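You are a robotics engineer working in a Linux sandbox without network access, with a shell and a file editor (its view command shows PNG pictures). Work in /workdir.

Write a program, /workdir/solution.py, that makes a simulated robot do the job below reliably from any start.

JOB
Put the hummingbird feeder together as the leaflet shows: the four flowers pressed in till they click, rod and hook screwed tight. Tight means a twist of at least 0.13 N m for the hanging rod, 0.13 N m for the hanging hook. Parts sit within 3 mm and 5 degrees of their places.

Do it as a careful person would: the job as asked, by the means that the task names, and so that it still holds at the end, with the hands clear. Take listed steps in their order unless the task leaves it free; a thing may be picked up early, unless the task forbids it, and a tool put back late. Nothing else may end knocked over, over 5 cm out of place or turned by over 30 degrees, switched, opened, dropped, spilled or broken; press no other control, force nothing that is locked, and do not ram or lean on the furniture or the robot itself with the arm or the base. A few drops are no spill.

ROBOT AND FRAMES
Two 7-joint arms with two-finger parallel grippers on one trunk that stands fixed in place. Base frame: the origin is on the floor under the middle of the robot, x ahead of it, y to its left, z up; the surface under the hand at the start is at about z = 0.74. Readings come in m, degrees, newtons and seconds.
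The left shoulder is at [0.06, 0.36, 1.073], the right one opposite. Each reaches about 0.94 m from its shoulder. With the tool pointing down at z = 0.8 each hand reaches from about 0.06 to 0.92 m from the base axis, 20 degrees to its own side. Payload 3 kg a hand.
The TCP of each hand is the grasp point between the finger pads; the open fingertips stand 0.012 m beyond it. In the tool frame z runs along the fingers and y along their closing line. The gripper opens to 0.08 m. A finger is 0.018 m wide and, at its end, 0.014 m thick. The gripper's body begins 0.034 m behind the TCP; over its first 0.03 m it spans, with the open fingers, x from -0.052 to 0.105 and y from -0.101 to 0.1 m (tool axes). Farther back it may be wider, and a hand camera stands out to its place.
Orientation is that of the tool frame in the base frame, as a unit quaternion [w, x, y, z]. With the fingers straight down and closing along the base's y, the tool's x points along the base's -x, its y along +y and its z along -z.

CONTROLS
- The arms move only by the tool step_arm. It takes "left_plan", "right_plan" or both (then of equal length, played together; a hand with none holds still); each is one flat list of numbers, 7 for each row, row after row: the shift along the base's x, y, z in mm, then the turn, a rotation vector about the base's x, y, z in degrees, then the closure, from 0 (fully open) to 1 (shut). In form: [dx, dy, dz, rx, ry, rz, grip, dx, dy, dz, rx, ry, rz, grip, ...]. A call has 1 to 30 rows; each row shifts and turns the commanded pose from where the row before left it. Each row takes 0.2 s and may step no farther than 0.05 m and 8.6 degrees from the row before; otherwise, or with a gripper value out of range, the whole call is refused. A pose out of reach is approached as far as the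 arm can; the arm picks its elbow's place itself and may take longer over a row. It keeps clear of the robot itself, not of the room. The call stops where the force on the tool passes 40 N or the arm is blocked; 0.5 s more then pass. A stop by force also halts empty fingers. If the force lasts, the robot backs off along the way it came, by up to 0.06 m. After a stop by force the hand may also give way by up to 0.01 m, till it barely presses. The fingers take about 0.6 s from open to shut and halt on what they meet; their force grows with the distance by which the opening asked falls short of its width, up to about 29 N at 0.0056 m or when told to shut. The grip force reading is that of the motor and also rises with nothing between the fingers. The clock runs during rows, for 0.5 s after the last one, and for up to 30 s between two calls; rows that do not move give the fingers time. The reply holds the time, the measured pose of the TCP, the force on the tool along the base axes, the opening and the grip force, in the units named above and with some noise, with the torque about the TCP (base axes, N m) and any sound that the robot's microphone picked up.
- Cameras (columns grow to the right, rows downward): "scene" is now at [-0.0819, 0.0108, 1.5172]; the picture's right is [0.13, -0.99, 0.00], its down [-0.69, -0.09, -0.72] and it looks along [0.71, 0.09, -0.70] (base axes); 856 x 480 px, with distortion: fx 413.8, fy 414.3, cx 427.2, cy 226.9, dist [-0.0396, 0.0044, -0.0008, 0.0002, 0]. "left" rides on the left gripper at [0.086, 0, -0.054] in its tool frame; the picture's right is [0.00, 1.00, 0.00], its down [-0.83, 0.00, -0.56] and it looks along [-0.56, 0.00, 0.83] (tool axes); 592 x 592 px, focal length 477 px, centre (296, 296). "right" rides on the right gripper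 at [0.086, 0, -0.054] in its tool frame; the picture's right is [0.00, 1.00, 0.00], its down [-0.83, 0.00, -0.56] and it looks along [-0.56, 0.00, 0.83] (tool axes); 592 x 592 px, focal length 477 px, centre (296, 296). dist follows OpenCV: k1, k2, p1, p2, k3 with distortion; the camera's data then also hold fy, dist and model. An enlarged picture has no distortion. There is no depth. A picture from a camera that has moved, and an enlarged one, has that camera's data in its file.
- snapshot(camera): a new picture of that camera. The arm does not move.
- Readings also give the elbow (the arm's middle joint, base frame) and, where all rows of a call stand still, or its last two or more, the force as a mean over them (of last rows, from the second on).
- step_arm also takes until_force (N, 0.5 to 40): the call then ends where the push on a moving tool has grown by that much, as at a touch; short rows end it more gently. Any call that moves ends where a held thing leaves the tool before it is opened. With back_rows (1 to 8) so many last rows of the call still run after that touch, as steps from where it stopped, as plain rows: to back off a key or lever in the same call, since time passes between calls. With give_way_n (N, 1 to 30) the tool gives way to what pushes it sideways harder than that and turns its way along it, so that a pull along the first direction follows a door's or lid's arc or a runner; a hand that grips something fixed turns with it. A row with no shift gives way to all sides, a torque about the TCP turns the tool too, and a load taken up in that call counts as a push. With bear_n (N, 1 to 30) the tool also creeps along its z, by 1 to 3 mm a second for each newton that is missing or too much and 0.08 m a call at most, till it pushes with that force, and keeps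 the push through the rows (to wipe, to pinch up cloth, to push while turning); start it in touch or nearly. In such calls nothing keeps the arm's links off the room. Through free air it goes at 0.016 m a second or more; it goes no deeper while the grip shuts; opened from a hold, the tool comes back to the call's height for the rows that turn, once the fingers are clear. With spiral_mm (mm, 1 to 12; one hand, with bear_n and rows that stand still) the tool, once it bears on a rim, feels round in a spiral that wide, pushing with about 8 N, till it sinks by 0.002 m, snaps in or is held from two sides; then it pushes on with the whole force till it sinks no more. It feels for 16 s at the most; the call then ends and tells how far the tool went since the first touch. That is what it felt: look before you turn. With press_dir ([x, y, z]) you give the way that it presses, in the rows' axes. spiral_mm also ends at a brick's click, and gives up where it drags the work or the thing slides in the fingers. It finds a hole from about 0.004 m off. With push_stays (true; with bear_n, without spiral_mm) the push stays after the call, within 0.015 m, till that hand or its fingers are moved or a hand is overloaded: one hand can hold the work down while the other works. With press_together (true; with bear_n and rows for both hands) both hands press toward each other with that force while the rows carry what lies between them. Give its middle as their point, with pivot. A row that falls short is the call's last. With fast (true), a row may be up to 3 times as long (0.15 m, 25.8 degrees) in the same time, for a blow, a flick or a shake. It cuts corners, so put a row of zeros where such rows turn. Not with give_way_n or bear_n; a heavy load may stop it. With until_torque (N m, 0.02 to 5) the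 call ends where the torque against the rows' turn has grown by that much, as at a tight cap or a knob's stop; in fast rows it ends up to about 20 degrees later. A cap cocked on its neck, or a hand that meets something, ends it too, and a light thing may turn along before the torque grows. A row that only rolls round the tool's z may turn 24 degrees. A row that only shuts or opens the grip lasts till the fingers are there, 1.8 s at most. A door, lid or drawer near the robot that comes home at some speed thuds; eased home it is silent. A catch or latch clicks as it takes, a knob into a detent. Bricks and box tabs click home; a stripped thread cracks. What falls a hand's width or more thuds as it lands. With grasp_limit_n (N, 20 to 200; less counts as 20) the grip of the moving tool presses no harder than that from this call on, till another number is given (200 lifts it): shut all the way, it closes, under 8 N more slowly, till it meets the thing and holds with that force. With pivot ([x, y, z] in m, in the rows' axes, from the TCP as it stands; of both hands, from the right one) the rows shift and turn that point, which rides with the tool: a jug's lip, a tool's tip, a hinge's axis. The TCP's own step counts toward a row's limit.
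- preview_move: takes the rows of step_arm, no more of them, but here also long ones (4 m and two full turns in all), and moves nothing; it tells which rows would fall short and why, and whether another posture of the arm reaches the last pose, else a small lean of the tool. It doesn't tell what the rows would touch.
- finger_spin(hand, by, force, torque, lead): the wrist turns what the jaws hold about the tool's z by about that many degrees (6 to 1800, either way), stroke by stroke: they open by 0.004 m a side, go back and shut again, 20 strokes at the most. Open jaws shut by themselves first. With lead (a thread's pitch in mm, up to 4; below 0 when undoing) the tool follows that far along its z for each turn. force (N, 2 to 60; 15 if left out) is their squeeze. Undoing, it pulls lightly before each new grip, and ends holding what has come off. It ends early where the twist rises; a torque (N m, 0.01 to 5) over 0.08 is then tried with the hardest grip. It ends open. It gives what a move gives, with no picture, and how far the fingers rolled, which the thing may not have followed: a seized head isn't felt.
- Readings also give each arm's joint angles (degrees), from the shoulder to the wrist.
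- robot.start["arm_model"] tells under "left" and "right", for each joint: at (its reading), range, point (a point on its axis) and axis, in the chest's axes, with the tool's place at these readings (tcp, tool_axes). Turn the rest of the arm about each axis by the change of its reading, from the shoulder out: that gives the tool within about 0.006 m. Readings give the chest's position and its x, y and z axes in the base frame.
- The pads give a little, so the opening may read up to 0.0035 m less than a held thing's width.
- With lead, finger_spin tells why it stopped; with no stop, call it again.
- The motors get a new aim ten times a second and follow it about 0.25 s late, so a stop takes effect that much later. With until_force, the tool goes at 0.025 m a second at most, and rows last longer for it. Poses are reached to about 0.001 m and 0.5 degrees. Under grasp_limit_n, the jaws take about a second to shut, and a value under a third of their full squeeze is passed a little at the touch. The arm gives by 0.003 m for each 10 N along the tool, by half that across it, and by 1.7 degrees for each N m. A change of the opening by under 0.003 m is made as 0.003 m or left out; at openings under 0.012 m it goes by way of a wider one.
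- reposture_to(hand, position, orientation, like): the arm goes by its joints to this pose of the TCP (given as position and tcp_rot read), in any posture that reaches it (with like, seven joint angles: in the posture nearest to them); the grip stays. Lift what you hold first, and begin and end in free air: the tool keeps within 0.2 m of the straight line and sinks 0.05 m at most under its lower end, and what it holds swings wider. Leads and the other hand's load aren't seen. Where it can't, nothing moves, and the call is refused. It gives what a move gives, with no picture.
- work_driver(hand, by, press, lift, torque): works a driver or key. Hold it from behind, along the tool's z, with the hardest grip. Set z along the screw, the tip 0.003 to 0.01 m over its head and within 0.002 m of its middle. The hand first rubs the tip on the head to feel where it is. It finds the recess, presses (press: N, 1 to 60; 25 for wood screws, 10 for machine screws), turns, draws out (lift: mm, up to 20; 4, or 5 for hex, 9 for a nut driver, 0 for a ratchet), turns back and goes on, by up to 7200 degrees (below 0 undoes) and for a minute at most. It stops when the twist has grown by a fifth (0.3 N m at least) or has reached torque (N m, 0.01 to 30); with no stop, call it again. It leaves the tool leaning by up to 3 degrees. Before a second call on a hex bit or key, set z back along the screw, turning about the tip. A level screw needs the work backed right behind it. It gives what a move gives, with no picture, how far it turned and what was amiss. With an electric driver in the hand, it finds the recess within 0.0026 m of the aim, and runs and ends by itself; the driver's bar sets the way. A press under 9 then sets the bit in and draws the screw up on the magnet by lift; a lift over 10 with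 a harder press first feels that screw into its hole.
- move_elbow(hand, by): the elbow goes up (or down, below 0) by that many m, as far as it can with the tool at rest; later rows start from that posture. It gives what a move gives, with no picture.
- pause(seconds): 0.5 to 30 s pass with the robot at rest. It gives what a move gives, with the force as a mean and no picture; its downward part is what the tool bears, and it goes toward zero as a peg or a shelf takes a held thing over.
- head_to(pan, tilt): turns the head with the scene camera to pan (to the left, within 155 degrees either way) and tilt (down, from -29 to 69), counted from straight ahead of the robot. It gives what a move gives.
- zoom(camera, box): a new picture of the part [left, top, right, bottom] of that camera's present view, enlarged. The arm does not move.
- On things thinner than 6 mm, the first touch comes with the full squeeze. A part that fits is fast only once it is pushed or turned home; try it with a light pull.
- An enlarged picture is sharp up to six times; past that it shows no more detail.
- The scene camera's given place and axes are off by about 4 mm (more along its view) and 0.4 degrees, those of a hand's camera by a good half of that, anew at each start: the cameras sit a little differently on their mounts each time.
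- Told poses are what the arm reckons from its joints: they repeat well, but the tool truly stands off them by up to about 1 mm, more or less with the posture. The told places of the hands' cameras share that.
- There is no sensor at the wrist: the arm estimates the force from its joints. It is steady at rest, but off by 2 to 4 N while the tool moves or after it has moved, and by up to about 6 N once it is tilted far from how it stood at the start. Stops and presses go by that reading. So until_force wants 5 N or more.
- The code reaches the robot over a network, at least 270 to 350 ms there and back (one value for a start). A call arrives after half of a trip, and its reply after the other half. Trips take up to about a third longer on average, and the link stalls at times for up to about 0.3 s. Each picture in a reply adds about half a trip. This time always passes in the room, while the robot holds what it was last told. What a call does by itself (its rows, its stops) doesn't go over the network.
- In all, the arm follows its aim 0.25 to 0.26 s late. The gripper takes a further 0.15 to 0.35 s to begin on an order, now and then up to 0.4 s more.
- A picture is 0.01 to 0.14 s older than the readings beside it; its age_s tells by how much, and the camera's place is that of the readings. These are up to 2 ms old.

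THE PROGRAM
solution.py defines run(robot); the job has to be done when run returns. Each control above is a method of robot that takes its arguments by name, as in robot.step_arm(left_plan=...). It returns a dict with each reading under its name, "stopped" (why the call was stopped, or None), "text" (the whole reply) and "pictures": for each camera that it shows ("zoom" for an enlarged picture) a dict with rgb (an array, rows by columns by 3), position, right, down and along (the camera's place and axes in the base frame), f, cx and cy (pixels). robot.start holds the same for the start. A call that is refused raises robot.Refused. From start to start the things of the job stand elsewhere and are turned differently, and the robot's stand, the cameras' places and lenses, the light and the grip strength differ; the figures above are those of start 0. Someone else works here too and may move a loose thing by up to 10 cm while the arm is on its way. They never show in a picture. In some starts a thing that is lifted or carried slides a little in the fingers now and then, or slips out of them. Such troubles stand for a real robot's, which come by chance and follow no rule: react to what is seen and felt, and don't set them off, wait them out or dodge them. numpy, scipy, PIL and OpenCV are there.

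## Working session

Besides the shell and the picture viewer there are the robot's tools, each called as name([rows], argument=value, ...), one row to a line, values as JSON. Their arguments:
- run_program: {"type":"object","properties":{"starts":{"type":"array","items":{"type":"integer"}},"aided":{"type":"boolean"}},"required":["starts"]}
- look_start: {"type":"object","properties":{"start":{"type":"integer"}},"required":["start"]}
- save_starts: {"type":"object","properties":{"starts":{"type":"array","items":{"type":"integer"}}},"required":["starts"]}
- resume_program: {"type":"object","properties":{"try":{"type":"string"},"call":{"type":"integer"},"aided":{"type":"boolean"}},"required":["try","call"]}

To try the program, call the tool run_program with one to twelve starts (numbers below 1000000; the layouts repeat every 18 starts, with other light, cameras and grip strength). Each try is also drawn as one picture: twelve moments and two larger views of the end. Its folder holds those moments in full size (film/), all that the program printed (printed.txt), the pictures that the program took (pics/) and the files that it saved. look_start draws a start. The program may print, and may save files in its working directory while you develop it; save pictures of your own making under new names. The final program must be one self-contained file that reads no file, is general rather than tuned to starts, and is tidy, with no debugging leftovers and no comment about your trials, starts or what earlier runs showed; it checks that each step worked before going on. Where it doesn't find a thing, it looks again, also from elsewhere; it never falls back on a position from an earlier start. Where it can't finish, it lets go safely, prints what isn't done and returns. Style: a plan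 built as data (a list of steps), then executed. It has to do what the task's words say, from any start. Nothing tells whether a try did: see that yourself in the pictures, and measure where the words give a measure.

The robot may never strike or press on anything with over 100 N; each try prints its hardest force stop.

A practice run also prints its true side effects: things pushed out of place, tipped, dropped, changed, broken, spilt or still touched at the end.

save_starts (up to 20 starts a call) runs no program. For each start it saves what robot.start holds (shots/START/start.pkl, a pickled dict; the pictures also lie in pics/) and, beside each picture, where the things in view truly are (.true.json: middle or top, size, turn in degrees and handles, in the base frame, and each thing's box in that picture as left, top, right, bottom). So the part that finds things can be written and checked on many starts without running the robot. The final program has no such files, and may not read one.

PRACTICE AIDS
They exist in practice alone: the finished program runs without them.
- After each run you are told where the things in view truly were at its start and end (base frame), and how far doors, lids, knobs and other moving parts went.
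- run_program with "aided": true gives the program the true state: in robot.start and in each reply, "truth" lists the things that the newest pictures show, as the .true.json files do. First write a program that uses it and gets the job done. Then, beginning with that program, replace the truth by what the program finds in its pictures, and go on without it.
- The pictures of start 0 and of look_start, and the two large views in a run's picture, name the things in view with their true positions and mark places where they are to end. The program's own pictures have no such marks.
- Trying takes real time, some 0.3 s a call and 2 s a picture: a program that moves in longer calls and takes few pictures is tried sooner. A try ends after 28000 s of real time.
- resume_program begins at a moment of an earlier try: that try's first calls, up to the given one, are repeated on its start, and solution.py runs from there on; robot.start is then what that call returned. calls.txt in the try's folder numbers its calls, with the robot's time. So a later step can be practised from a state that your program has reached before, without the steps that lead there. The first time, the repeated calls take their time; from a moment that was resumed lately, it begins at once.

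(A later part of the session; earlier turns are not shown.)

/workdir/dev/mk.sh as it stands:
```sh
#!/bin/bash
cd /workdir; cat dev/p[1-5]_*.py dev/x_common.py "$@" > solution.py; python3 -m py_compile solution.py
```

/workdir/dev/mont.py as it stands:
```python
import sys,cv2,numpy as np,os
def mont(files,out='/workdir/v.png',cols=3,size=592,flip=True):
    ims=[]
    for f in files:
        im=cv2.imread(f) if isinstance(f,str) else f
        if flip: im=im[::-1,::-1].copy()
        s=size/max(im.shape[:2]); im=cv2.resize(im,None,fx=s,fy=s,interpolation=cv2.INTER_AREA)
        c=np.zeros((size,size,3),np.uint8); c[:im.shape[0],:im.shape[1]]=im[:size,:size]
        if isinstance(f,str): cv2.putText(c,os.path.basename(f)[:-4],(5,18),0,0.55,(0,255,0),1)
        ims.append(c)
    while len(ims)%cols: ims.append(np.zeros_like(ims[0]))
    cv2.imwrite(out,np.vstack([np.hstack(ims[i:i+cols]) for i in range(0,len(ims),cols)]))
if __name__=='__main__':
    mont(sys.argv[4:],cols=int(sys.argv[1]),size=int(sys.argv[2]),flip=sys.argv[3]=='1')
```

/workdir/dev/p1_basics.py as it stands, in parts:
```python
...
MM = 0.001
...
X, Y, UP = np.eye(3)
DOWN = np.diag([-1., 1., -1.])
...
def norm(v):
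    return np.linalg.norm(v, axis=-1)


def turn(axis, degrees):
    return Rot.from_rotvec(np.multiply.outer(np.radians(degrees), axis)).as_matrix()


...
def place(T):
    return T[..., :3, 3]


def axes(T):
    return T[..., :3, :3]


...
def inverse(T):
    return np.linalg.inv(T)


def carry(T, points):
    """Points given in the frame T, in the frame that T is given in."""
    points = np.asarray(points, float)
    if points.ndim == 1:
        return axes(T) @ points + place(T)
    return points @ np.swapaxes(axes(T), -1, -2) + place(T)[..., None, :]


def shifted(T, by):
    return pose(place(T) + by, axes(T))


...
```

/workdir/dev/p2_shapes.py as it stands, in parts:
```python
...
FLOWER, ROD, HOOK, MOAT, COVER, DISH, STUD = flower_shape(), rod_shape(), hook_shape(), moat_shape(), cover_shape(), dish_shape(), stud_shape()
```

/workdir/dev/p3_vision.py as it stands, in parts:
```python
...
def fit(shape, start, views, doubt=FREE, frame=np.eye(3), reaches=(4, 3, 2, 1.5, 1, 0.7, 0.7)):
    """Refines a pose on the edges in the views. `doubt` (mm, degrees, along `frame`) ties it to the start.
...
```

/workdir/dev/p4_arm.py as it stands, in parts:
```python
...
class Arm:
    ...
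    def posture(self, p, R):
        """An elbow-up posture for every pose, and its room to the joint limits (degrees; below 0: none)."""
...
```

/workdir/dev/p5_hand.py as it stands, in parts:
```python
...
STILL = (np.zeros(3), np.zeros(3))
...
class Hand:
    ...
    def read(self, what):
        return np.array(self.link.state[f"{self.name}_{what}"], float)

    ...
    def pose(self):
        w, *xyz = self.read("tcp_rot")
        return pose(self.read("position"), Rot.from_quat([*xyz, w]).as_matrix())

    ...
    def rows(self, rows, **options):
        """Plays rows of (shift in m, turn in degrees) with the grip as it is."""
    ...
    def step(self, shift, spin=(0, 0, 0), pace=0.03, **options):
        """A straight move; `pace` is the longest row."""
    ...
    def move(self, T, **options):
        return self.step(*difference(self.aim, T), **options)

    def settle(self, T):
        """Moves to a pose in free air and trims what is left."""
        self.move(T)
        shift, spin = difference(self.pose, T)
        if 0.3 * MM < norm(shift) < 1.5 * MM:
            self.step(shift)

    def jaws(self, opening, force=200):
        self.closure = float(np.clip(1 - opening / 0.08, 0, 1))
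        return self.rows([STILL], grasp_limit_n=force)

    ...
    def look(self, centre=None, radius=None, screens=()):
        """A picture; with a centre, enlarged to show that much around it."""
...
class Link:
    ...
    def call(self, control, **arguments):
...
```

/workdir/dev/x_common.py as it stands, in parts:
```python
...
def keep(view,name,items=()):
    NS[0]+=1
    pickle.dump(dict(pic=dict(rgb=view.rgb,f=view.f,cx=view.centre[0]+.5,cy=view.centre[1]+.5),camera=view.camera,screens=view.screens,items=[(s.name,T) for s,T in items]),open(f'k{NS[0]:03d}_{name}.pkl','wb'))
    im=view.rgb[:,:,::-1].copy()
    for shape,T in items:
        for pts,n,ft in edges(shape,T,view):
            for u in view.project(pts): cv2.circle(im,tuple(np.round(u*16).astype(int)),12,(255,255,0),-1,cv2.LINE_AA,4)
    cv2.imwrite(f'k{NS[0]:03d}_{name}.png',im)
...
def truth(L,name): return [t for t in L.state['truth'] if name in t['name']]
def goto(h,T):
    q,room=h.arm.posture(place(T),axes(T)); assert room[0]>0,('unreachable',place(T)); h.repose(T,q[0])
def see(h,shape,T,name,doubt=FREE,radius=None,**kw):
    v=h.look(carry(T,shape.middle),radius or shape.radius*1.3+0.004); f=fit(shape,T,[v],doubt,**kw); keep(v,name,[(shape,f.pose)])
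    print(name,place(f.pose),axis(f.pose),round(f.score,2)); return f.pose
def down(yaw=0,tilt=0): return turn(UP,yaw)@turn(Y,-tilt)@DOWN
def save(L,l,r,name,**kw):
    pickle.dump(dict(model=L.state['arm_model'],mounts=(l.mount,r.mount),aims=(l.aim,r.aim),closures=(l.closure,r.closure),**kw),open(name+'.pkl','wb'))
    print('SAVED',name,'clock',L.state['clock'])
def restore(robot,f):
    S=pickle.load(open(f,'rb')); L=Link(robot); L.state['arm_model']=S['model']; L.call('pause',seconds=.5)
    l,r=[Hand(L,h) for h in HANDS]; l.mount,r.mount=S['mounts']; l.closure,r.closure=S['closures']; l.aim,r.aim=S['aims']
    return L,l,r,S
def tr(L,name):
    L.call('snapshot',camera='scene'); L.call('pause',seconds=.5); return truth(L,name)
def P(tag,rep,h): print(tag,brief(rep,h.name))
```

resume_program(try="013_start1", call=265, aided=true)

```text
start 1: the program ran to its end; ended at 844 s after 86 calls; force stops 0; side effects: hf cover is still touched; picture: runs/016_start1/film.png
truly, at the start (base frame, m): nectar dish middle [0.787, 0.116, 0.772], turned -88.0 degrees; feeder cover middle [0.655, 0.334, 0.752], turned -101.0 degrees; ant moat middle [0.767, -0.073, 0.76], turned -90.0 degrees; feeder flower middle [0.678, 0.029, 0.753], turned 14.0 degrees; feeder flower middle [0.638, -0.12, 0.751], turned 171.0 degrees; feeder flower middle [0.827, -0.26, 0.751], turned 171.0 degrees; feeder flower middle [0.641, -0.163, 0.751], turned -82.0 degrees; hanging rod middle [0.767, -0.135, 0.812], turned -90.0 degrees; hanging hook middle [0.671, -0.219, 0.778], turned -43.0 degrees; feeder parts board middle [0.735, -0.135, 0.753], turned -90.0 degrees
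truly, at the end (base frame, m): nectar dish middle [0.59, 0.12, 0.772], turned 21.0 degrees; feeder cover middle [0.591, 0.12, 0.78], turned 5.0 degrees; ant moat middle [0.767, -0.073, 0.76], turned -90.0 degrees; feeder flower middle [0.678, 0.029, 0.753], turned 14.0 degrees; feeder flower middle [0.638, -0.12, 0.751], turned 171.0 degrees; feeder flower middle [0.642, 0.124, 0.781], turned -76.0 degrees; feeder flower middle [0.641, -0.163, 0.751], turned -82.0 degrees; hanging rod middle [0.59, 0.12, 0.856], turned -74.0 degrees; hanging hook middle [0.671, -0.219, 0.778], turned -43.0 degrees; feeder parts board middle [0.735, -0.135, 0.753], turned -90.0 degrees
 at the wrist rose to the torque asked for
([(' rod', [0.592, 0.121, 0.857], -48.0), ('dish', [0.592, 0.121, 0.772], 24.0)], 288.0)
0.3 clock: 744.0 | position: [0.591, 0.1227, 0.8885] | force: [1.6, 1.1, 2.4] | wrist_torque: [-0.14, 0.06, 0.04] | opening: 0.0201 | finger_force: 17.4 | fingers rolled: 40.0 | strokes: 1 | stopped: the arm has no room for the strokes
([(' rod', [0.591, 0.121, 0.857], -49.0), ('dish', [0.592, 0.121, 0.772], 23.0)], 288.0)
0.4 clock: 756.7 | position: [0.5902, 0.1236, 0.8877] | force: [2.6, 0.4, 2.0] | wrist_torque: [-0.18, 0.16, 0.19] | opening: 0.0201 | finger_force: 15.9 | fingers rolled: 40.0 | strokes: 1 | stopped: the arm has no room for the strokes
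([(' rod', [0.591, 0.12, 0.856], -53.0), ('dish', [0.592, 0.12, 0.772], 23.0)], 284.0)
0.3 clock: 766.9 | position: [0.5906, 0.1226, 0.8882] | force: [1.4, -1.1, 1.1] | wrist_torque: [0.06, 0.11, -0.08] | opening: 0.0195 | finger_force: 43.1 | stopped in row 5 (right hand): the torque grew by the amount asked; the commanded pose is now the measured one
-84.4 ([(' rod', [0.592, 0.122, 0.857], -57.0), ('dish', [0.592, 0.121, 0.772], 24.0)], 279.0)
0.4 clock: 780.6 | position: [0.5905, 0.1227, 0.8885] | force: [1.1, 0.3, 0.8] | wrist_torque: [-0.09, 0.1, 0.32] | opening: 0.0198 | finger_force: 43.6
-55.5 ([(' rod', [0.591, 0.12, 0.856], -70.0), ('dish', [0.591, 0.12, 0.772], 22.0)], 268.0)
0.5 clock: 794.2 | position: [0.5901, 0.1219, 0.888] | force: [0.9, -1.7, 1.5] | wrist_torque: [-0.12, 0.06, -0.07] | opening: 0.0198 | finger_force: 43.1 | stopped in row 11 (right hand): the torque grew by the amount asked; the commanded pose is now the measured one
-69.8 ([(' rod', [0.591, 0.121, 0.857], -70.0), ('dish', [0.591, 0.121, 0.772], 22.0)], 268.0)
0.6 clock: 808.6 | position: [0.5905, 0.1231, 0.8879] | force: [-1.1, -1.1, 0.7] | wrist_torque: [0.0, 0.12, 0.17] | opening: 0.0201 | finger_force: 42.9
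-55.5 ([(' rod', [0.591, 0.121, 0.856], -72.0), ('dish', [0.591, 0.12, 0.772], 21.0)], 267.0)
0.8 clock: 822.1 | position: [0.5906, 0.1231, 0.8886] | force: [-0.6, -1.4, 0.3] | wrist_torque: [-0.08, 0.19, 0.04] | opening: 0.0198 | finger_force: 42.4
-55.0 ([(' rod', [0.591, 0.121, 0.856], -72.0), ('dish', [0.591, 0.12, 0.772], 21.0)], 267.0)
1.0 clock: 836.4 | position: [0.5896, 0.123, 0.8882] | force: [-0.7, -1.3, 0.2] | wrist_torque: [-0.11, 0.12, 0.17] | opening: 0.0201 | finger_force: 43.2
-55.2 ([(' rod', [0.59, 0.121, 0.856], -74.0), ('dish', [0.591, 0.12, 0.772], 20.0)], 266.0)
```

```bash
cd /workdir; cut -c1-420 runs/016_start1/printed.txt | head -20
```

```text
rod [0.5913 0.1229 0.7919] [-0.0002  0.0002  1.    ] 0.65
touch clock: 642.7 | position: [0.5615, 0.1606, 0.7921] | force: [-2.1, -2.7, 1.0] | wrist_torque: [-0.04, -0.09, 0.16] | opening: 0.0 | finger_force: 31.7 | stopped in row 1 (left hand): the force on the tool changed by as much as was asked; the commanded pose now lies on the row's line, as far along as the tool got
bear clock: 644.4 | position: [0.5614, 0.1606, 0.7916] | force: [-6.2, -1.2, 25.9] | wrist_torque: [-0.06, -0.14, 0.13] | opening: 0.0 | finger_force: 31.6
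rod [0.5908 0.1233 0.7918] [0.0006 0.0007 1.    ] 0.54
SAVED G clock 646.5
([(' rod', [0.592, 0.123, 0.856], -43.0), ('dish', [0.592, 0.123, 0.772], 26.0)], 291.0)
None clock: 677.7 | position: [0.5907, 0.1232, 0.8873] | force: [0.6, -0.2, 1.3] | wrist_torque: [-0.07, 0.12, 0.11] | opening: 0.0316 | finger_force: 0.0 | fingers rolled: 47.0 | strokes: 4 | stopped: it turns too hard, or the strokes slip, at about 0.42 N m
([(' rod', [0.592, 0.121, 0.857], -48.0), ('dish', [0.592, 0.121, 0.772], 24.0)], 288.0)
0.1 clock: 696.9 | position: [0.5902, 0.1218, 0.8877] | force: [1.0, 0.3, 0.9] | wrist_torque: [-0.18, 0.18, 0.19] | opening: 0.0319 | finger_force: 0.0 | fingers rolled: 2.0 | strokes: 2 | stopped: the twist at the wrist rose to the torque asked for
([(' rod', [0.592, 0.121, 0.857], -48.0), ('dish', [0.592, 0.121, 0.772], 24.0)], 288.0)
0.15 clock: 714.0 | position: [0.59, 0.1222, 0.8879] | force: [1.5, 0.8, 0.4] | wrist_torque: [-0.3, 0.1, 0.02] | opening: 0.0319 | finger_force: 0.1 | fingers rolled: 2.0 | strokes: 2 | stopped: the twist at the wrist rose to the torque asked for
([(' rod', [0.592, 0.121, 0.857], -48.0), ('dish', [0.592, 0.121, 0.772], 24.0)], 288.0)
0.2 clock: 732.5 | position: [0.5902, 0.122, 0.8881] | force: [0.9, 1.1, 2.2] | wrist_torque: [-0.1, 0.2, 0.04] | opening: 0.0319 | finger_force: 0.0 | fingers rolled: 1.0 | strokes: 2 | stopped: the twist at the wrist rose to the torque asked for
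([(' rod', [0.592, 0.121, 0.857], -48.0), ('dish', [0.592, 0.121, 0.772], 24.0)], 288.0)
0.3 clock: 744.0 | position: [0.591, 0.1227, 0.8885] | force: [1.6, 1.1, 2.4] | wrist_torque: [-0.14, 0.06, 0.04] | opening: 0.0201 | finger_force: 17.4 | fingers rolled: 40.0 | strokes: 1 | stopped: the arm has no room for the strokes
([(' rod', [0.591, 0.121, 0.857], -49.0), ('dish', [0.592, 0.121, 0.772], 23.0)], 288.0)
0.4 clock: 756.7 | position: [0.5902, 0.1236, 0.8877] | force: [2.6, 0.4, 2.0] | wrist_torque: [-0.18, 0.16, 0.19] | opening: 0.0201 | finger_force: 15.9 | fingers rolled: 40.0 | strokes: 1 | stopped: the arm has no room for the strokes
([(' rod', [0.591, 0.12, 0.856], -53.0), ('dish', [0.592, 0.12, 0.772], 23.0)], 284.0)
0.3 clock: 766.9 | position: [0.5906, 0.1226, 0.8882] | force: [1.4, -1.1, 1.1] | wrist_torque: [0.06, 0.11, -0.08] | opening: 0.0195 | finger_force: 43.1 | stopped in row 5 (right hand): the torque grew by the amount asked; the commanded pose is now the measured one
-84.4 ([(' rod', [0.592, 0.122, 0.857], -57.0), ('dish', [0.592, 0.121, 0.772], 24.0)], 279.0)
```

```bash
cd /workdir; grep -A2 " 646\.5" runs/016_start1/calls.txt; cat > dev/x9.py <<'E'
def yaws(L,a='rod',b='dish'): 
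    t=tr(L,a)+truth(L,b); return [(a['name'][-4:],a['centre'],a['yaw']) for a in t], (t[0]['yaw']-t[1]['yaw'])%360 if len(t)>1 else None
def run(robot):
    L,l,r,S=restore(robot,'/workdir/runs/016_start1/G.pkl'); G=S['G']
    for i in range(6):
        r.jaws(0); a=r.read('wrist_torque')[2]; r.rows([(0*X,-UP*2.)]*4); b=r.read('wrist_torque')[2]; r.jaws(.03); c=r.read('wrist_torque')[2]; L.call('pause',seconds=.5); d=r.read('wrist_torque')[2]
        print(i,a,b,c,d,'twist',round(b-c,2),yaws(L)[1]); r.move(G)
        if b-c>.3: break
    l.aim=l.pose; l.step(UP*.02); l.step(turn(UP,128)@X*.1+UP*.1); goto(l,pose([.45,.45,1.0],DOWN))
    r.jaws(.06); r.step(UP*.06); Rd=see(r,ROD,pose([*place(G)[:2],.792]),'rod',(5,5,.3,.2,.2,.1)); print(yaws(L))
    r.move(pose([.6,.05,1.0],down(15)))
    for _ in range(4):
        t=tr(L,'moat')[0]; M=pose(t['centre'][:2]+[.748])
        r.jaws(.08); r.move(pose(place(M)+[0,0,.22],down(90))); M=see(r,MOAT,M,'moat',(5,5,.3,.3,.3,.1))
        if norm(place(M)[:2]-tr(L,'moat')[0]['centre'][:2])>.003: continue
        print(r.arm.posture(place(M)+[0,0,.02],down(90)))
        r.move(pose(place(M)+[0,0,.14],down(90))); keep(r.look(),'moatnear'); break
    save(L,l,r,'H',Rd=Rd,M=M)
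E
dev/mk.sh dev/x9.py
```

```text
278 646.5 s step_arm
279 646.9 s snapshot
280 648.4 s pause
```

resume_program(try="016_start1", call=278, aided=true)

```text
start 1: the program ran to its end; ended at 691 s after 26 calls; force stops 0; side effects: none; picture: runs/017_start1/film.png
truly, at the start (base frame, m): nectar dish middle [0.787, 0.116, 0.772], turned -88.0 degrees; feeder cover middle [0.655, 0.334, 0.752], turned -101.0 degrees; ant moat middle [0.767, -0.073, 0.76], turned -90.0 degrees; feeder flower middle [0.678, 0.029, 0.753], turned 14.0 degrees; feeder flower middle [0.638, -0.12, 0.751], turned 171.0 degrees; feeder flower middle [0.827, -0.26, 0.751], turned 171.0 degrees; feeder flower middle [0.641, -0.163, 0.751], turned -82.0 degrees; hanging rod middle [0.767, -0.135, 0.812], turned -90.0 degrees; hanging hook middle [0.671, -0.219, 0.778], turned -43.0 degrees; feeder parts board middle [0.735, -0.135, 0.753], turned -90.0 degrees
truly, at the end (base frame, m): nectar dish middle [0.592, 0.122, 0.772], turned 25.0 degrees; feeder cover middle [0.592, 0.122, 0.78], turned 9.0 degrees; ant moat middle [0.767, -0.073, 0.76], turned -90.0 degrees; feeder flower middle [0.678, 0.029, 0.753], turned 14.0 degrees; feeder flower middle [0.638, -0.12, 0.751], turned 171.0 degrees; feeder flower middle [0.643, 0.13, 0.781], turned -72.0 degrees; feeder flower middle [0.641, -0.163, 0.751], turned -82.0 degrees; hanging rod middle [0.592, 0.122, 0.856], turned -48.0 degrees; hanging hook middle [0.671, -0.219, 0.778], turned -43.0 degrees; feeder parts board middle [0.735, -0.135, 0.753], turned -90.0 degrees; hummingbird feeder leaflet middle [1.063, 0.101, 0.873], turned -102.0 degrees
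0 0.08 0.38 0.0 0.01 twist 0.38 287.0
rod [0.5908 0.1222 0.7919] [ 0.0004 -0.0013  1.    ] 0.65
([(' rod', [0.592, 0.122, 0.856], -48.0), ('dish', [0.592, 0.122, 0.772], 25.0)], 287.0)
moat [ 0.7671 -0.0723  0.7479] [-0.0003 -0.0014  1.    ] 0.73
(array([[ 20.3411,  63.5426,   2.7835,  63.488 ,  -3.1225,  53.0361, -66.5367]]), array([33.488]))
SAVED H clock 690.4
```

```bash
cd /workdir; python3 dev/mont.py 3 500 1 runs/017_start1/k0*.png; tail -1 runs/017_start1/calls.txt
```

```text
304 690.7 s snapshot
```

View /workdir/v.png

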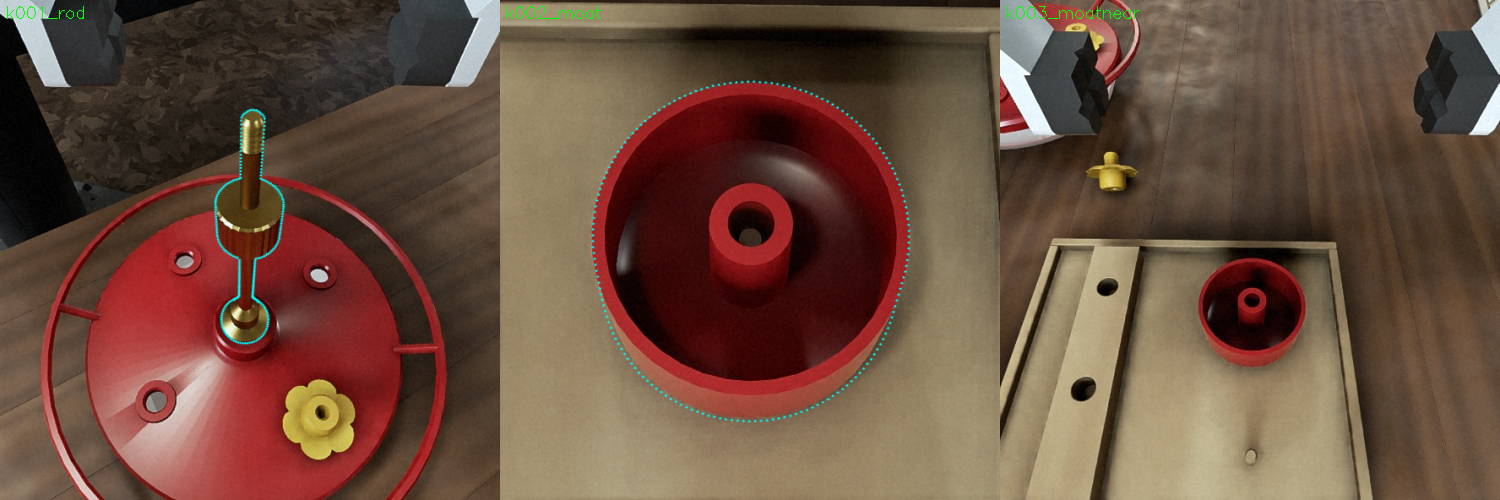

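```bash
cd /workdir; cat > dev/x10.py <<'E'
def yaws(L,a='rod',b='dish'): 
    t=tr(L,a)+truth(L,b); return [(a['name'][-4:],a['centre'],a['yaw'],a['tilt']) for a in t], (t[0]['yaw']-t[1]['yaw'])%360 if len(t)>1 else None
def run(robot):
    L,l,r,S=restore(robot,'/workdir/runs/017_start1/H.pkl'); Rd=pose([.592,.122,.792]); M=pose([.767,-.073,.748])
    r.move(pose(place(M)+[0,0,.04],down(90))); r.move(pose(place(M)+[0,0,.0175],down(90)),until_force=8); P('grip',r.jaws(0),r); g=inverse(r.pose)@M
    P('lift',r.step(UP*.03,pace=.005),r); P('lift',r.step(UP*.19),r)
    print(g); g2=inverse(r.pose)@see(r,MOAT,r.pose@g,'held',(2,2,2,3,3,.1)); print(g2)
    top=place(Rd)+UP*.129
    E=pose(top+UP*.03,axes(M)); r.move(E@inverse(g)); keep(r.look(),'over'); r.settle(shifted(E,-UP*.026)@inverse(g))
    P('down',r.step(-UP*.045,until_force=5,pace=.003),r); print('foot',place(r.pose@g)-top)
    if (place(r.pose@g)-top)[2]>-.03:
        P('spiral',r.rows([STILL]*2,bear_n=8,spiral_mm=3),r); print('foot',place(r.pose@g)-top)
    r.jaws(.08); r.step(UP*.06); print(yaws(L,'moat','rod')); see(r,MOAT,pose(top-UP*.035),'moat',(3,3,2,.3,.3,.1))
    r.jaws(.04)
    for _ in range(4):
        t=tr(L,'hook')[0]; H=pose(t['centre'][:2]+[.748],turn(UP,t['yaw'])); yaw=(t['yaw']+30)%180-30
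        r.move(pose([.62,-.1,1.0],down(40))); r.move(pose(place(H)+[0,0,.12],down(yaw+60)))
        v=r.look(carry(H,HOOK.middle),.045); f=max((fit(HOOK,H@pose(R=turn(UP,a)),[v],(5,5,.3,.3,.3,30)) for a in (0,90,180,270)),key=lambda f:f.score); H=f.pose; keep(v,'hook',[(HOOK,H)]); print(H,f.score)
        if f.score>.4: break
    hy=np.degrees(np.arctan2(H[1,0],H[0,0])); yaw=(hy+30)%180-30
    r.move(pose(place(H)+[0,0,.085],down(yaw))); r.move(pose(place(H)+[0,0,.0535],down(yaw)),until_force=8); P('grip',r.jaws(0),r); g=inverse(r.pose)@H
    P('lift',r.step(UP*.22),r); print(g); g2=inverse(r.pose)@see(r,HOOK,r.pose@g,'held',(2,2,2,3,3,3)); print(g2); print(yaws(L,'hook'))
    yaw0=190; T=pose(top+UP*.025+UP*.0535,down(yaw0)); r.step(0*X,UP*(yaw0-yaw)); r.move(T); print(r.read('joint angles'))
    r.settle(shifted(T,top+UP*.004-place(T@g))); keep(r.look(),'over')
    P('down',r.step(-UP*.02,until_force=5,pace=.002),r); print('foot',place(r.pose@g)-top,yaws(L,'hook','rod'))
    if (place(r.pose@g)-top)[2]>-.003:
        P('spiral',r.rows([STILL]*2,bear_n=8,spiral_mm=3),r); print('foot',place(r.pose@g)-top,yaws(L,'hook','rod'))
    save(L,l,r,'I',g=g,top=top)
    for i in range(3):
        P('turn',r.rows([(0*X,-UP*15)]*6,bear_n=7),r); print('foot',place(r.pose@g)-top,r.read('joint angles')[6],yaws(L,'hook','rod'))
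    r.jaws(.05); keep(r.look(),'end'); print(yaws(L,'hook','rod'))
    save(L,l,r,'J',g=g,top=top)
E
dev/mk.sh dev/x10.py
```

```text
(no output)
```

resume_program(try="017_start1", call=304, aided=true)

```text
start 1: the program ran to its end; ended at 811 s after 53 calls; force stops 0; side effects: none; picture: runs/018_start1/film.png
truly, at the start (base frame, m): nectar dish middle [0.787, 0.116, 0.772], turned -88.0 degrees; feeder cover middle [0.655, 0.334, 0.752], turned -101.0 degrees; ant moat middle [0.767, -0.073, 0.76], turned -90.0 degrees; feeder flower middle [0.678, 0.029, 0.753], turned 14.0 degrees; feeder flower middle [0.638, -0.12, 0.751], turned 171.0 degrees; feeder flower middle [0.827, -0.26, 0.751], turned 171.0 degrees; feeder flower middle [0.641, -0.163, 0.751], turned -82.0 degrees; hanging rod middle [0.767, -0.135, 0.812], turned -90.0 degrees; hanging hook middle [0.671, -0.219, 0.778], turned -43.0 degrees; feeder parts board middle [0.735, -0.135, 0.753], turned -90.0 degrees
truly, at the end (base frame, m): nectar dish middle [0.596, 0.122, 0.772], turned 23.0 degrees; feeder cover middle [0.597, 0.122, 0.78], turned 7.0 degrees; ant moat middle [0.618, 0.089, 0.789], turned 140.0 degrees; feeder flower middle [0.678, 0.029, 0.753], turned 14.0 degrees; feeder flower middle [0.635, -0.122, 0.751], turned 134.0 degrees; feeder flower middle [0.648, 0.129, 0.781], turned -73.0 degrees; feeder flower middle [0.631, -0.159, 0.751], turned -127.0 degrees; hanging rod middle [0.596, 0.122, 0.856], turned -49.0 degrees; hanging hook middle [0.596, 0.122, 0.946], turned 100.0 degrees; feeder parts board middle [0.735, -0.137, 0.753], turned -90.0 degrees
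0.05, 0.06, -0.02] | opening: 0.0037 | finger_force: 43.1
lift clock: 758.3 | position: [0.6719, -0.2226, 1.0223] | force: [0.9, 0.8, 2.4] | wrist_torque: [-0.31, 0.27, -0.07] | opening: 0.0037 | finger_force: 43.3
[[ 1.      0.0022  0.0002 -0.0006]
 [ 0.0022 -1.      0.0057  0.0004]
 [ 0.0002 -0.0057 -1.      0.0547]
 [ 0.      0.      0.      1.    ]]
held [ 0.6706 -0.2219  0.9672] [ 0.0256 -0.0117  0.9996] 0.95
[[ 0.9995  0.0092  0.0289 -0.0016]
 [ 0.0093 -1.     -0.0032  0.    ]
 [ 0.0289  0.0035 -0.9996  0.0551]
 [ 0.      0.      0.      1.    ]]
([('hook', [0.671, -0.222, 0.998], -43.0, 0), ('dish', [0.592, 0.122, 0.772], 24.0, 0)], 293.0)
[  29.5   35.4   17.    79.3  -10.6   66.9 -142.3]
down clock: 771.6 | position: [0.5936, 0.1231, 0.9752] | force: [0.7, 0.4, 1.8] | wrist_torque: [-0.04, 0.25, 0.03] | opening: 0.0037 | finger_force: 42.7 | stopped in row 6 (right hand): the force on the tool changed by as much as was asked; the commanded pose now lies on the row's line, as far along as the tool got
foot [ 0.0009  0.0006 -0.0005] ([('hook', [0.593, 0.123, 0.951], 10.0, 0), (' rod', [0.592, 0.122, 0.856], -48.0, 0)], 58.0)
spiral clock: 791.6 | position: [0.5958, 0.1219, 0.971] | force: [-0.7, 0.7, 7.0] | wrist_torque: [0.06, 0.03, -0.11] | opening: 0.0034 | finger_force: 43.3 | the right tool went since the first touch: [0.0021, -0.001, -0.0006]
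foot [ 0.0035 -0.0005 -0.0047] ([('hook', [0.595, 0.122, 0.947], 9.0, 0), (' rod', [0.594, 0.122, 0.857], -46.0, 0)], 55.0)
SAVED I clock 793.6
turn clock: 795.7 | position: [0.5954, 0.1221, 0.9706] | force: [-1.1, 0.0, 5.3] | wrist_torque: [-0.21, 0.04, 0.0] | opening: 0.0034 | finger_force: 42.8
foot [ 0.003   0.0006 -0.0051] -56.9 ([('hook', [0.595, 0.123, 0.947], -80.0, 0), (' rod', [0.595, 0.123, 0.857], -47.0, 0)], 327.0)
turn clock: 799.9 | position: [0.5956, 0.1219, 0.9702] | force: [1.0, 2.3, 5.2] | wrist_torque: [-0.34, 0.25, 0.01] | opening: 0.0034 | finger_force: 43.3
foot [ 0.0042  0.0006 -0.0055] 28.0 ([('hook', [0.596, 0.122, 0.946], -170.0, 0), (' rod', [0.596, 0.122, 0.857], -49.0, 0)], 239.0)
turn clock: 804.0 | position: [0.5956, 0.1218, 0.97] | force: [3.5, 2.3, 6.1] | wrist_torque: [-0.18, 0.45, 0.01] | opening: 0.0034 | finger_force: 43.0
foot [ 0.0044 -0.0004 -0.0057] 113.4 ([('hook', [0.596, 0.121, 0.946], 100.0, 0), (' rod', [0.596, 0.122, 0.857], -49.0, 0)], 149.0)
([('hook', [0.596, 0.122, 0.946], 100.0, 0), (' rod', [0.596, 0.122, 0.856], -49.0, 0)], 149.0)
SAVED J clock 810.9
```

```bash
cd /workdir; cut -c1-330 runs/018_start1/printed.txt | head -38; python3 dev/mont.py 4 400 1 runs/018_start1/k0*.png; tail -1 runs/018_start1/calls.txt
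```

```text
grip clock: 698.7 | position: [0.7682, -0.0745, 0.7654] | force: [1.7, 0.0, 7.2] | wrist_torque: [-0.14, 0.03, 0.03] | opening: 0.0493 | finger_force: 42.9
lift clock: 701.2 | position: [0.7673, -0.074, 0.793] | force: [1.1, 1.0, 0.4] | wrist_torque: [-0.04, 0.1, -0.12] | opening: 0.0493 | finger_force: 43.5
lift clock: 704.0 | position: [0.7671, -0.0746, 0.982] | force: [0.6, 0.7, 1.5] | wrist_torque: [-0.2, 0.09, -0.13] | opening: 0.0493 | finger_force: 43.5
[[ 0.0001 -1.     -0.0071 -0.0014]
 [-0.9999  0.0001 -0.0156  0.0015]
 [ 0.0156  0.0071 -0.9999  0.0174]
 [ 0.      0.      0.      1.    ]]
held [ 0.7678 -0.0724  0.9638] [-0.0349 -0.0107  0.9993] 0.81
[[-0.0002 -1.      0.0022 -0.0021]
 [-0.9997  0.0002  0.0236 -0.0005]
 [-0.0236 -0.0022 -0.9997  0.0182]
 [ 0.      0.      0.      1.    ]]
down clock: 711.4 | position: [0.5933, 0.1191, 0.9381] | force: [0.0, 0.9, 1.4] | wrist_torque: [-0.13, 0.16, 0.04] | opening: 0.0493 | finger_force: 42.9 | stopped in row 3 (right hand): the force on the tool changed by as much as was asked; the commanded pose now lies on the row's line, as far along as the tool got
foot [ 0.0003 -0.0012 -0.0003]
spiral clock: 728.9 | position: [0.5944, 0.1205, 0.9384] | force: [-0.6, -2.8, 8.5] | wrist_torque: [-0.05, 0.21, 0.0] | opening: 0.0493 | finger_force: 42.6 | the right tool went since the first touch: [0.0011, 0.0012, 0.0004]
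foot [ 0.0015  0.0002 -0.    ]
([('moat', [0.614, 0.09, 0.789], 141.0, 180), (' rod', [0.592, 0.122, 0.856], -48.0, 0)], 189.0)
moat [0.5928 0.1205 0.8854] [-0.0002  0.0001  1.    ] 0.05
[[ 0.7333  0.6799 -0.0015  0.6714]
 [-0.6799  0.7333  0.0013 -0.2226]
 [ 0.002   0.0001  1.      0.7479]
 [ 0.      0.      0.      1.    ]] 0.8584116744376453
grip clock: 755.3 | position: [0.6723, -0.2224, 0.8026] | force: [0.8, 0.2, 1.8] | wrist_torque: [-0.05, 0.06, -0.02] | opening: 0.0037 | finger_force: 43.1
lift clock: 758.3 | position: [0.6719, -0.2226, 1.0223] | force: [0.9, 0.8, 2.4] | wrist_torque: [-0.31, 0.27, -0.07] | opening: 0.0037 | finger_force: 43.3
[[ 1.      0.0022  0.0002 -0.0006]
 [ 0.0022 -1.      0.0057  0.0004]
 [ 0.0002 -0.0057 -1.      0.0547]
 [ 0.      0.      0.      1.    ]]
held [ 0.6706 -0.2219  0.9672] [ 0.0256 -0.0117  0.9996] 0.95
[[ 0.9995  0.0092  0.0289 -0.0016]
 [ 0.0093 -1.     -0.0032  0.    ]
 [ 0.0289  0.0035 -0.9996  0.0551]
 [ 0.      0.      0.      1.    ]]
([('hook', [0.671, -0.222, 0.998], -43.0, 0), ('dish', [0.592, 0.122, 0.772], 24.0, 0)], 293.0)
[  29.5   35.4   17.    79.3  -10.6   66.9 -142.3]
down clock: 771.6 | position: [0.5936, 0.1231, 0.9752] | force: [0.7, 0.4, 1.8] | wrist_torque: [-0.04, 0.25, 0.03] | opening: 0.0037 | finger_force: 42.7 | stopped in row 6 (right hand): the force on the tool changed by as much as was asked; the commanded pose now lies on the row's line, as far along as the tool got
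foot [ 0.0009  0.0006 -0.0005] ([('hook', [0.593, 0.123, 0.951], 10.0, 0), (' rod', [0.592, 0.122, 0.856], -48.0, 0)], 58.0)
spiral clock: 791.6 | position: [0.5958, 0.1219, 0.971] | force: [-0.7, 0.7, 7.0] | wrist_torque: [0.06, 0.03, -0.11] | opening: 0.0034 | finger_force: 43.3 | the right tool went since the first touch: [0.0021, -0.001, -0.0006]
357 810.9 s pause
```

View /workdir/v.png

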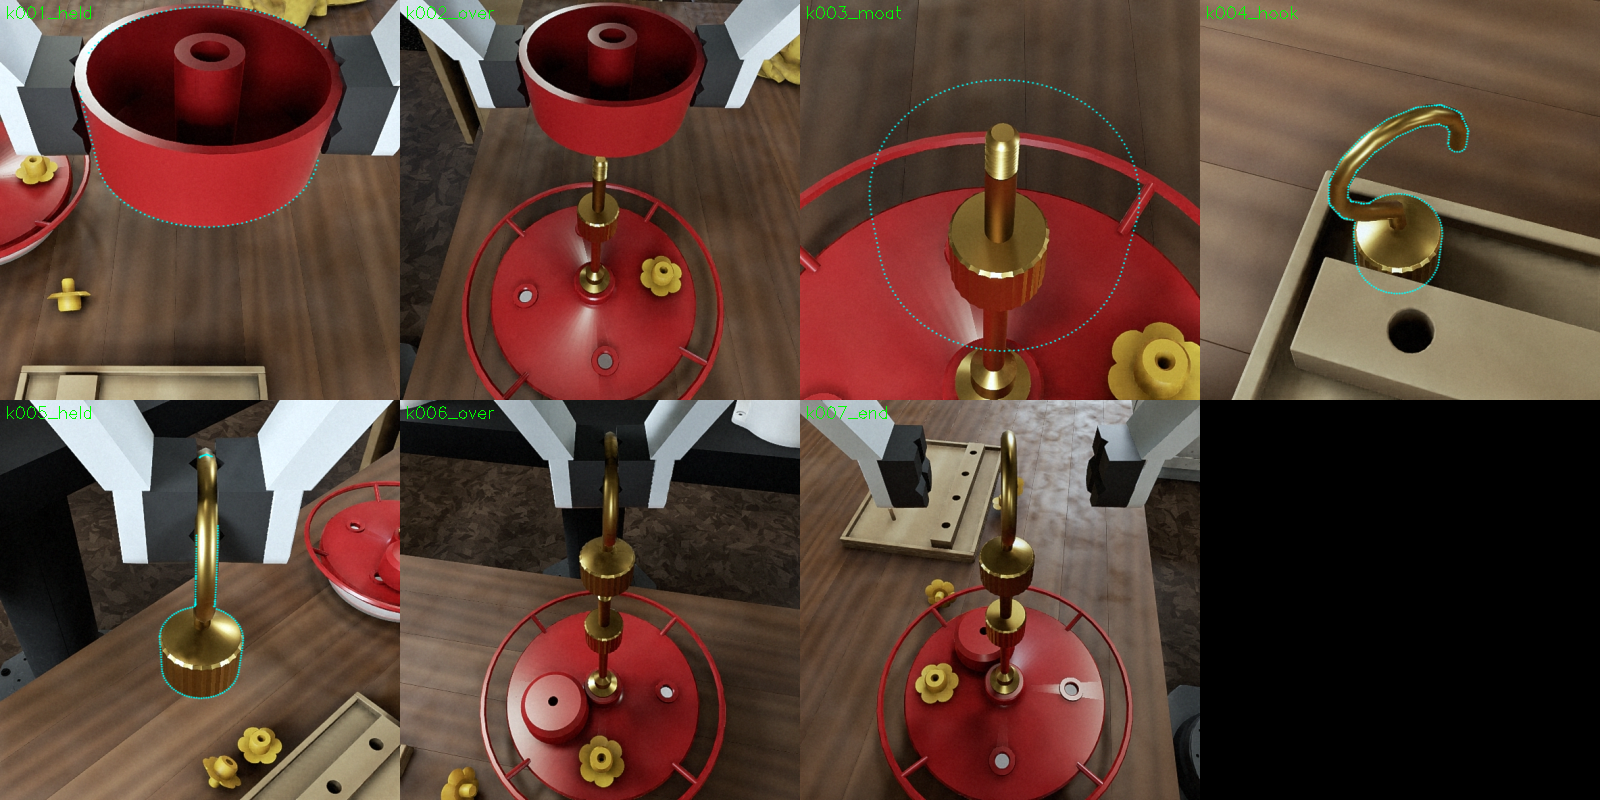

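```bash
cd /workdir; cat > dev/x11.py <<'E'
def yaws(L,a='rod',b='dish'): 
    t=tr(L,a)+truth(L,b); return [(a['name'][-4:],a['centre'],a['yaw']) for a in t], (t[0]['yaw']-t[1]['yaw'])%360 if len(t)>1 else None
def run(robot):
    L,l,r,S=restore(robot,'/workdir/runs/018_start1/J.pkl'); r.aim=r.pose
    def regrip(lo):
        t=tr(L,'hook')[0]; yaw=(t['yaw']-lo)%180+lo; now=np.degrees(np.arctan2(*(axes(r.aim)@-X)[1::-1])); now=(now+110)%360-110
        r.jaws(.045); d=yaw-now; n=int(abs(d)/23)+1; r.rows([(0*X,UP*d/n)]*n+[STILL]*2)
        r.move(pose([*t['centre'][:2],t['centre'][2]+.0235],down(yaw))); r.jaws(0); return t
    last=None
    for i in range(14):
        t=regrip(60); d0=truth(L,'dish')[0]['yaw']
        rep=r.rows([(0*X,-UP*22.5)]*6,bear_n=7); y=yaws(L,'hook','dish'); print(i,r.read('wrist_torque')[2],r.read('force'),r.opening,r.read('joint angles')[6],y)
        if abs((y[0][1][2]-d0+180)%360-180)>15: break
    regrip(60); r.jaws(.045)
    c=np.array(truth(L,'dish')[0]['centre']); cy=truth(L,'cover')[0]['yaw']; az=(cy+45-110)%90+110; print('az',az,truth(L,'moat'))
    s,co=np.sin(np.radians(42)),np.cos(np.radians(42)); o=turn(UP,az)@X; z=-s*o-co*UP; x=co*o-s*UP; R=np.c_[x,np.cross(z,x),z]
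    T=pose([*(c+o*.048)[:2],.799],R)
    l.jaws(0); goto(l,shifted(T,o*.1+UP*.1)); l.move(shifted(T,UP*.02)); P('touch',l.step(-UP*.04,until_force=5),l)
    P('bear',l.rows([STILL]*4,bear_n=25,push_stays=True,press_dir=[0,0,-1]),l)
    save(L,l,r,'K')
    for i in range(12):
        regrip(60); a=r.read('wrist_torque')[2]; rep=r.rows([(0*X,-UP*2.)]*4); b=r.read('wrist_torque')[2]; op=r.opening; r.jaws(.03); c=r.read('wrist_torque')[2]
        print(i,a,b,c,'twist',round(b-c,2),op,[x for x in rep['text'].split('\n') if 'heard' in x],yaws(L,'hook','rod')[1],yaws(L)[1])
E
dev/mk.sh dev/x11.py
```

```text
(no output)
```

resume_program(try="018_start1", call=357, aided=true)

```text
start 1: the program crashed; ended at 829 s after 10 calls; force stops 1, the hardest at 40 N; side effects: none; picture: runs/019_start1/film.png
truly, at the start (base frame, m): nectar dish middle [0.787, 0.116, 0.772], turned -88.0 degrees; feeder cover middle [0.655, 0.334, 0.752], turned -101.0 degrees; ant moat middle [0.767, -0.073, 0.76], turned -90.0 degrees; feeder flower middle [0.678, 0.029, 0.753], turned 14.0 degrees; feeder flower middle [0.638, -0.12, 0.751], turned 171.0 degrees; feeder flower middle [0.827, -0.26, 0.751], turned 171.0 degrees; feeder flower middle [0.641, -0.163, 0.751], turned -82.0 degrees; hanging rod middle [0.767, -0.135, 0.812], turned -90.0 degrees; hanging hook middle [0.671, -0.219, 0.778], turned -43.0 degrees; feeder parts board middle [0.735, -0.135, 0.753], turned -90.0 degrees
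truly, at the end (base frame, m): nectar dish middle [0.56, 0.168, 0.772], turned 15.0 degrees; feeder cover middle [0.56, 0.168, 0.78], turned -1.0 degrees; ant moat middle [0.807, -0.106, 0.76], turned -105.0 degrees; feeder flower middle [0.678, 0.029, 0.753], turned 14.0 degrees; feeder flower middle [0.635, -0.122, 0.751], turned 134.0 degrees; feeder flower middle [0.612, 0.167, 0.781], turned -81.0 degrees; feeder flower middle [0.631, -0.159, 0.751], turned -127.0 degrees; hanging rod middle [0.56, 0.168, 0.856], turned -57.0 degrees; hanging hook middle [0.634, 0.128, 0.768], turned 75.0 degrees; feeder parts board middle [0.76, -0.159, 0.753], turned -104.0 degrees; hummingbird feeder leaflet middle [1.063, 0.101, 0.873], turned -102.0 degrees
0 0.0 [-0.1 -0.6  0.7] 0.0 -27.3 ([('dish', [0.56, 0.168, 0.772], 15.0)], None)
Traceback (most recent call last):
  File "solution.py", line 630, in run
    if abs((y[0][1][2]-d0+180)%360-180)>15: break
            ~~~~^^^
IndexError: list index out of range
```

```bash
cd /workdir; cut -c1-250 runs/019_start1/printed.txt | head -20
```

```text
0 0.0 [-0.1 -0.6  0.7] 0.0 -27.3 ([('dish', [0.56, 0.168, 0.772], 15.0)], None)
Traceback (most recent call last):
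  File "solution.py", line 630, in run
    if abs((y[0][1][2]-d0+180)%360-180)>15: break
            ~~~~^^^
IndexError: list index out of range
```

View /workdir/runs/019_start1/film.png

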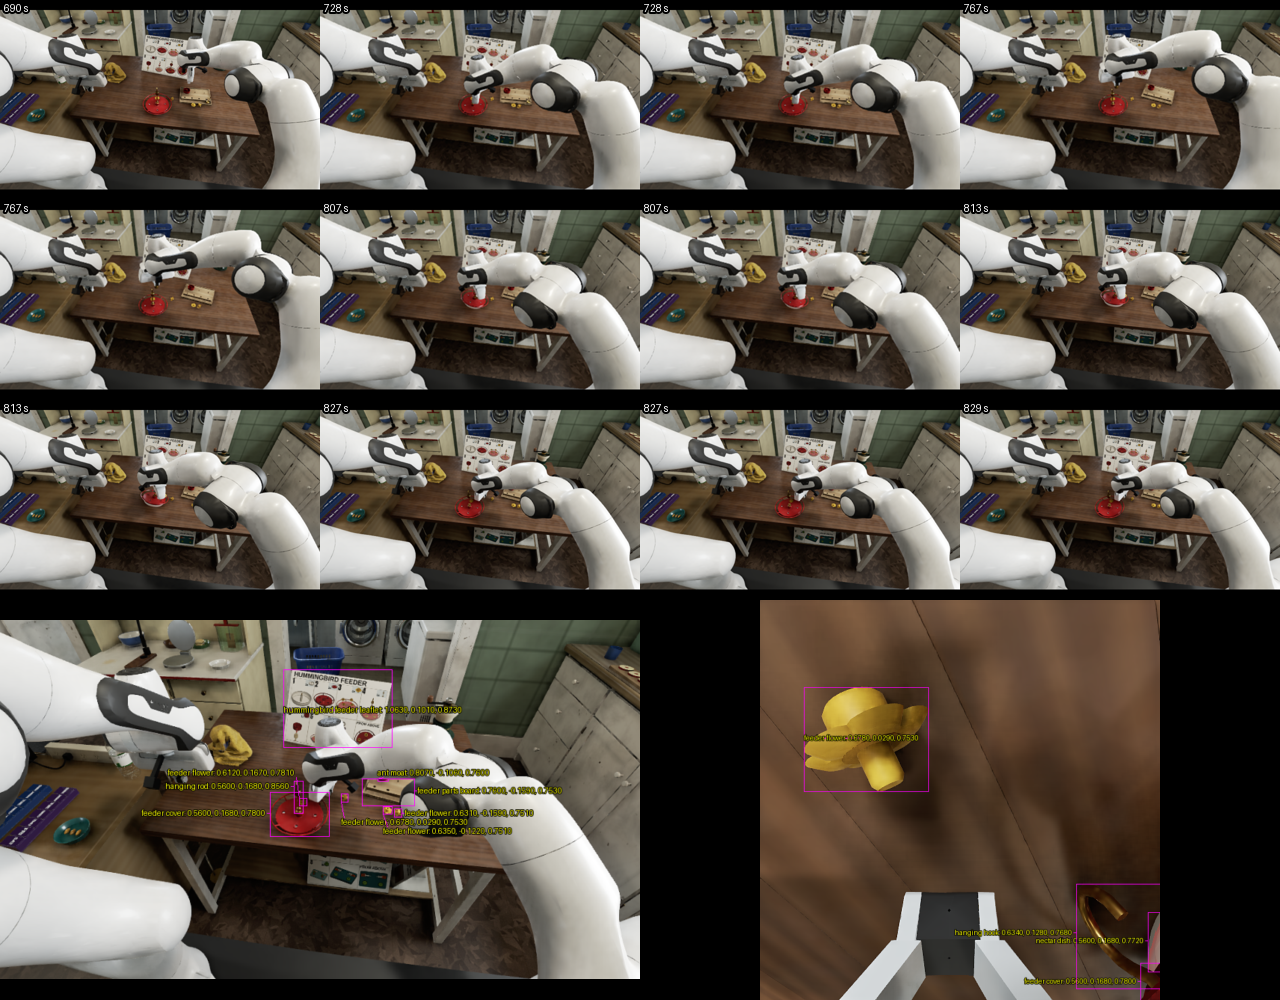

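```bash
cd /workdir; cat > dev/x11.py <<'E'
def yaws(L,a='rod',b='dish'): 
    t=tr(L,a)+truth(L,b); return [(a['name'][-4:],a['centre'],a['yaw']) for a in t], (t[0]['yaw']-t[1]['yaw'])%360 if len(t)>1 else None
def poke(L,r,g,top,name):
    R=axes(r.aim)
    for k,o in enumerate([(0,0),(1.2,0),(-1.2,0),(0,1.2),(0,-1.2),(1.2,1.2),(-1.2,1.2),(1.2,-1.2),(-1.2,-1.2),(2.4,0),(-2.4,0)]):
        T=pose((0,0,0),R); T=shifted(T,top+UP*.003-place(T@g)+R@[o[0]*MM,o[1]*MM,0]); r.settle(T)
        r.step(-UP*.012,until_force=5,pace=.002); d=place(r.pose@g)-top
        print(name,o,d,[a['centre'] for a in tr(L,name)+truth(L,'rod')])
        if d[2]<-.003: return True
        r.step(UP*.003)
def run(robot):
    L,l,r,S=restore(robot,'/workdir/runs/017_start1/H.pkl'); Rd=pose([.592,.122,.792]); M=pose([.767,-.073,.748])
    r.jaws(.06); r.move(pose(place(M)+[0,0,.04],down(90))); r.move(pose(place(M)+[0,0,.02],down(90)),until_force=8); P('grip',r.jaws(0),r); g=inverse(r.pose)@M; g[1,3]=0
    P('lift',r.step(UP*.03,pace=.005),r); P('lift',r.step(UP*.19),r)
    print(place(g),place(inverse(r.pose)@see(r,MOAT,r.pose@g,'held',(2,2,2,.3,.3,.1))))
    top=place(Rd)+UP*.129
    E=pose(top+UP*.03,axes(M)); r.move(E@inverse(g))
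    assert poke(L,r,g,top,'moat')
    P('down',r.step(-UP*.035,until_force=8,pace=.003),r); print('foot',place(r.pose@g)-top)
    r.jaws(.07); r.step(UP*.06); print(yaws(L,'moat','rod')); see(r,MOAT,pose(top-UP*.035),'moat',(3,3,2,.3,.3,.1))
    r.jaws(.04)
    t=tr(L,'hook')[0]; H=pose(t['centre'][:2]+[.748],turn(UP,t['yaw'])); yaw=(t['yaw']+30)%180-30
    r.move(pose([.62,-.1,1.0],down(40))); r.move(pose(place(H)+[0,0,.12],down(yaw+60)))
    v=r.look(carry(H,HOOK.middle),.045); f=max((fit(HOOK,H@pose(R=turn(UP,a)),[v],(5,5,.3,.3,.3,30)) for a in (0,90,180,270)),key=lambda f:f.score); H=f.pose; print(place(H),f.score,t)
    hy=np.degrees(np.arctan2(H[1,0],H[0,0])); yaw=(hy+30)%180-30
    r.move(pose(place(H)+[0,0,.085],down(yaw))); r.move(pose(place(H)+[0,0,.0535],down(yaw)),until_force=8); P('grip',r.jaws(0),r); g=inverse(r.pose)@H; g[1,3]=0
    P('lift',r.step(UP*.22),r); print(place(g),place(inverse(r.pose)@see(r,HOOK,r.pose@g,'held',(2,2,2,.3,.3,3))))
    top=np.array(tr(L,'rod')[0]['centre'][:2]+[.921])
    yaw0=190; T=pose(top+UP*.025+UP*.0535,down(yaw0)); r.step(0*X,UP*(yaw0-yaw)); r.move(T)
    assert poke(L,r,g,top,'hook')
    P('turn',r.rows([(0*X,-UP*15)]*17,bear_n=7),r); print(yaws(L,'hook','rod'))
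    def regrip(lo):
        t=tr(L,'hook')[0]; yaw=(t['yaw']-lo)%180+lo; now=np.degrees(np.arctan2(*(axes(r.aim)@-X)[1::-1])); now=(now+110)%360-110
        assert t['centre'][2]>.9
        r.jaws(.045); d=yaw-now; n=int(abs(d)/23)+1; r.rows([(0*X,UP*d/n)]*n+[STILL]*2)
        r.move(pose([*t['centre'][:2],t['centre'][2]+.0235],down(yaw))); r.jaws(0); return t
    for i in range(16):
        t=regrip(60); d0=truth(L,'dish')[0]['yaw']
        rep=r.rows([(0*X,-UP*22.5)]*6,bear_n=7); y=yaws(L,'hook','dish'); print(i,r.read('wrist_torque')[2],r.read('force'),r.opening,r.read('joint angles')[6],y)
        if abs((y[0][1][2]-d0+180)%360-180)>15: break
    regrip(60); r.jaws(.045)
    c=np.array(truth(L,'dish')[0]['centre']); cy=truth(L,'cover')[0]['yaw']; az=(cy+45-100)%90+100; print('az',az,truth(L,'moat'))
    s,co=np.sin(np.radians(42)),np.cos(np.radians(42)); o=turn(UP,az)@X; z=-s*o-co*UP; x=co*o-s*UP; R=np.c_[x,np.cross(z,x),z]
    T=pose([*(c+o*.048)[:2],.799],R)
    l.jaws(0); goto(l,shifted(T,o*.1+UP*.1)); l.move(shifted(T,UP*.01)); P('touch',l.step(-UP*.03,until_force=5),l)
    P('bear',l.rows([STILL]*4,bear_n=25,push_stays=True,press_dir=[0,0,-1]),l)
    save(L,l,r,'K')
    for i in range(12):
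        regrip(60); a=r.read('wrist_torque')[2]; rep=r.rows([(0*X,-UP*2.)]*4); b=r.read('wrist_torque')[2]; op=r.opening; r.jaws(.03); c=r.read('wrist_torque')[2]
        print(i,a,b,c,'twist',round(b-c,2),op,[x for x in rep['text'].split('\n') if 'heard' in x],yaws(L,'hook','rod')[1],yaws(L)[1])
E
dev/mk.sh dev/x11.py
```

```text
(no output)
```

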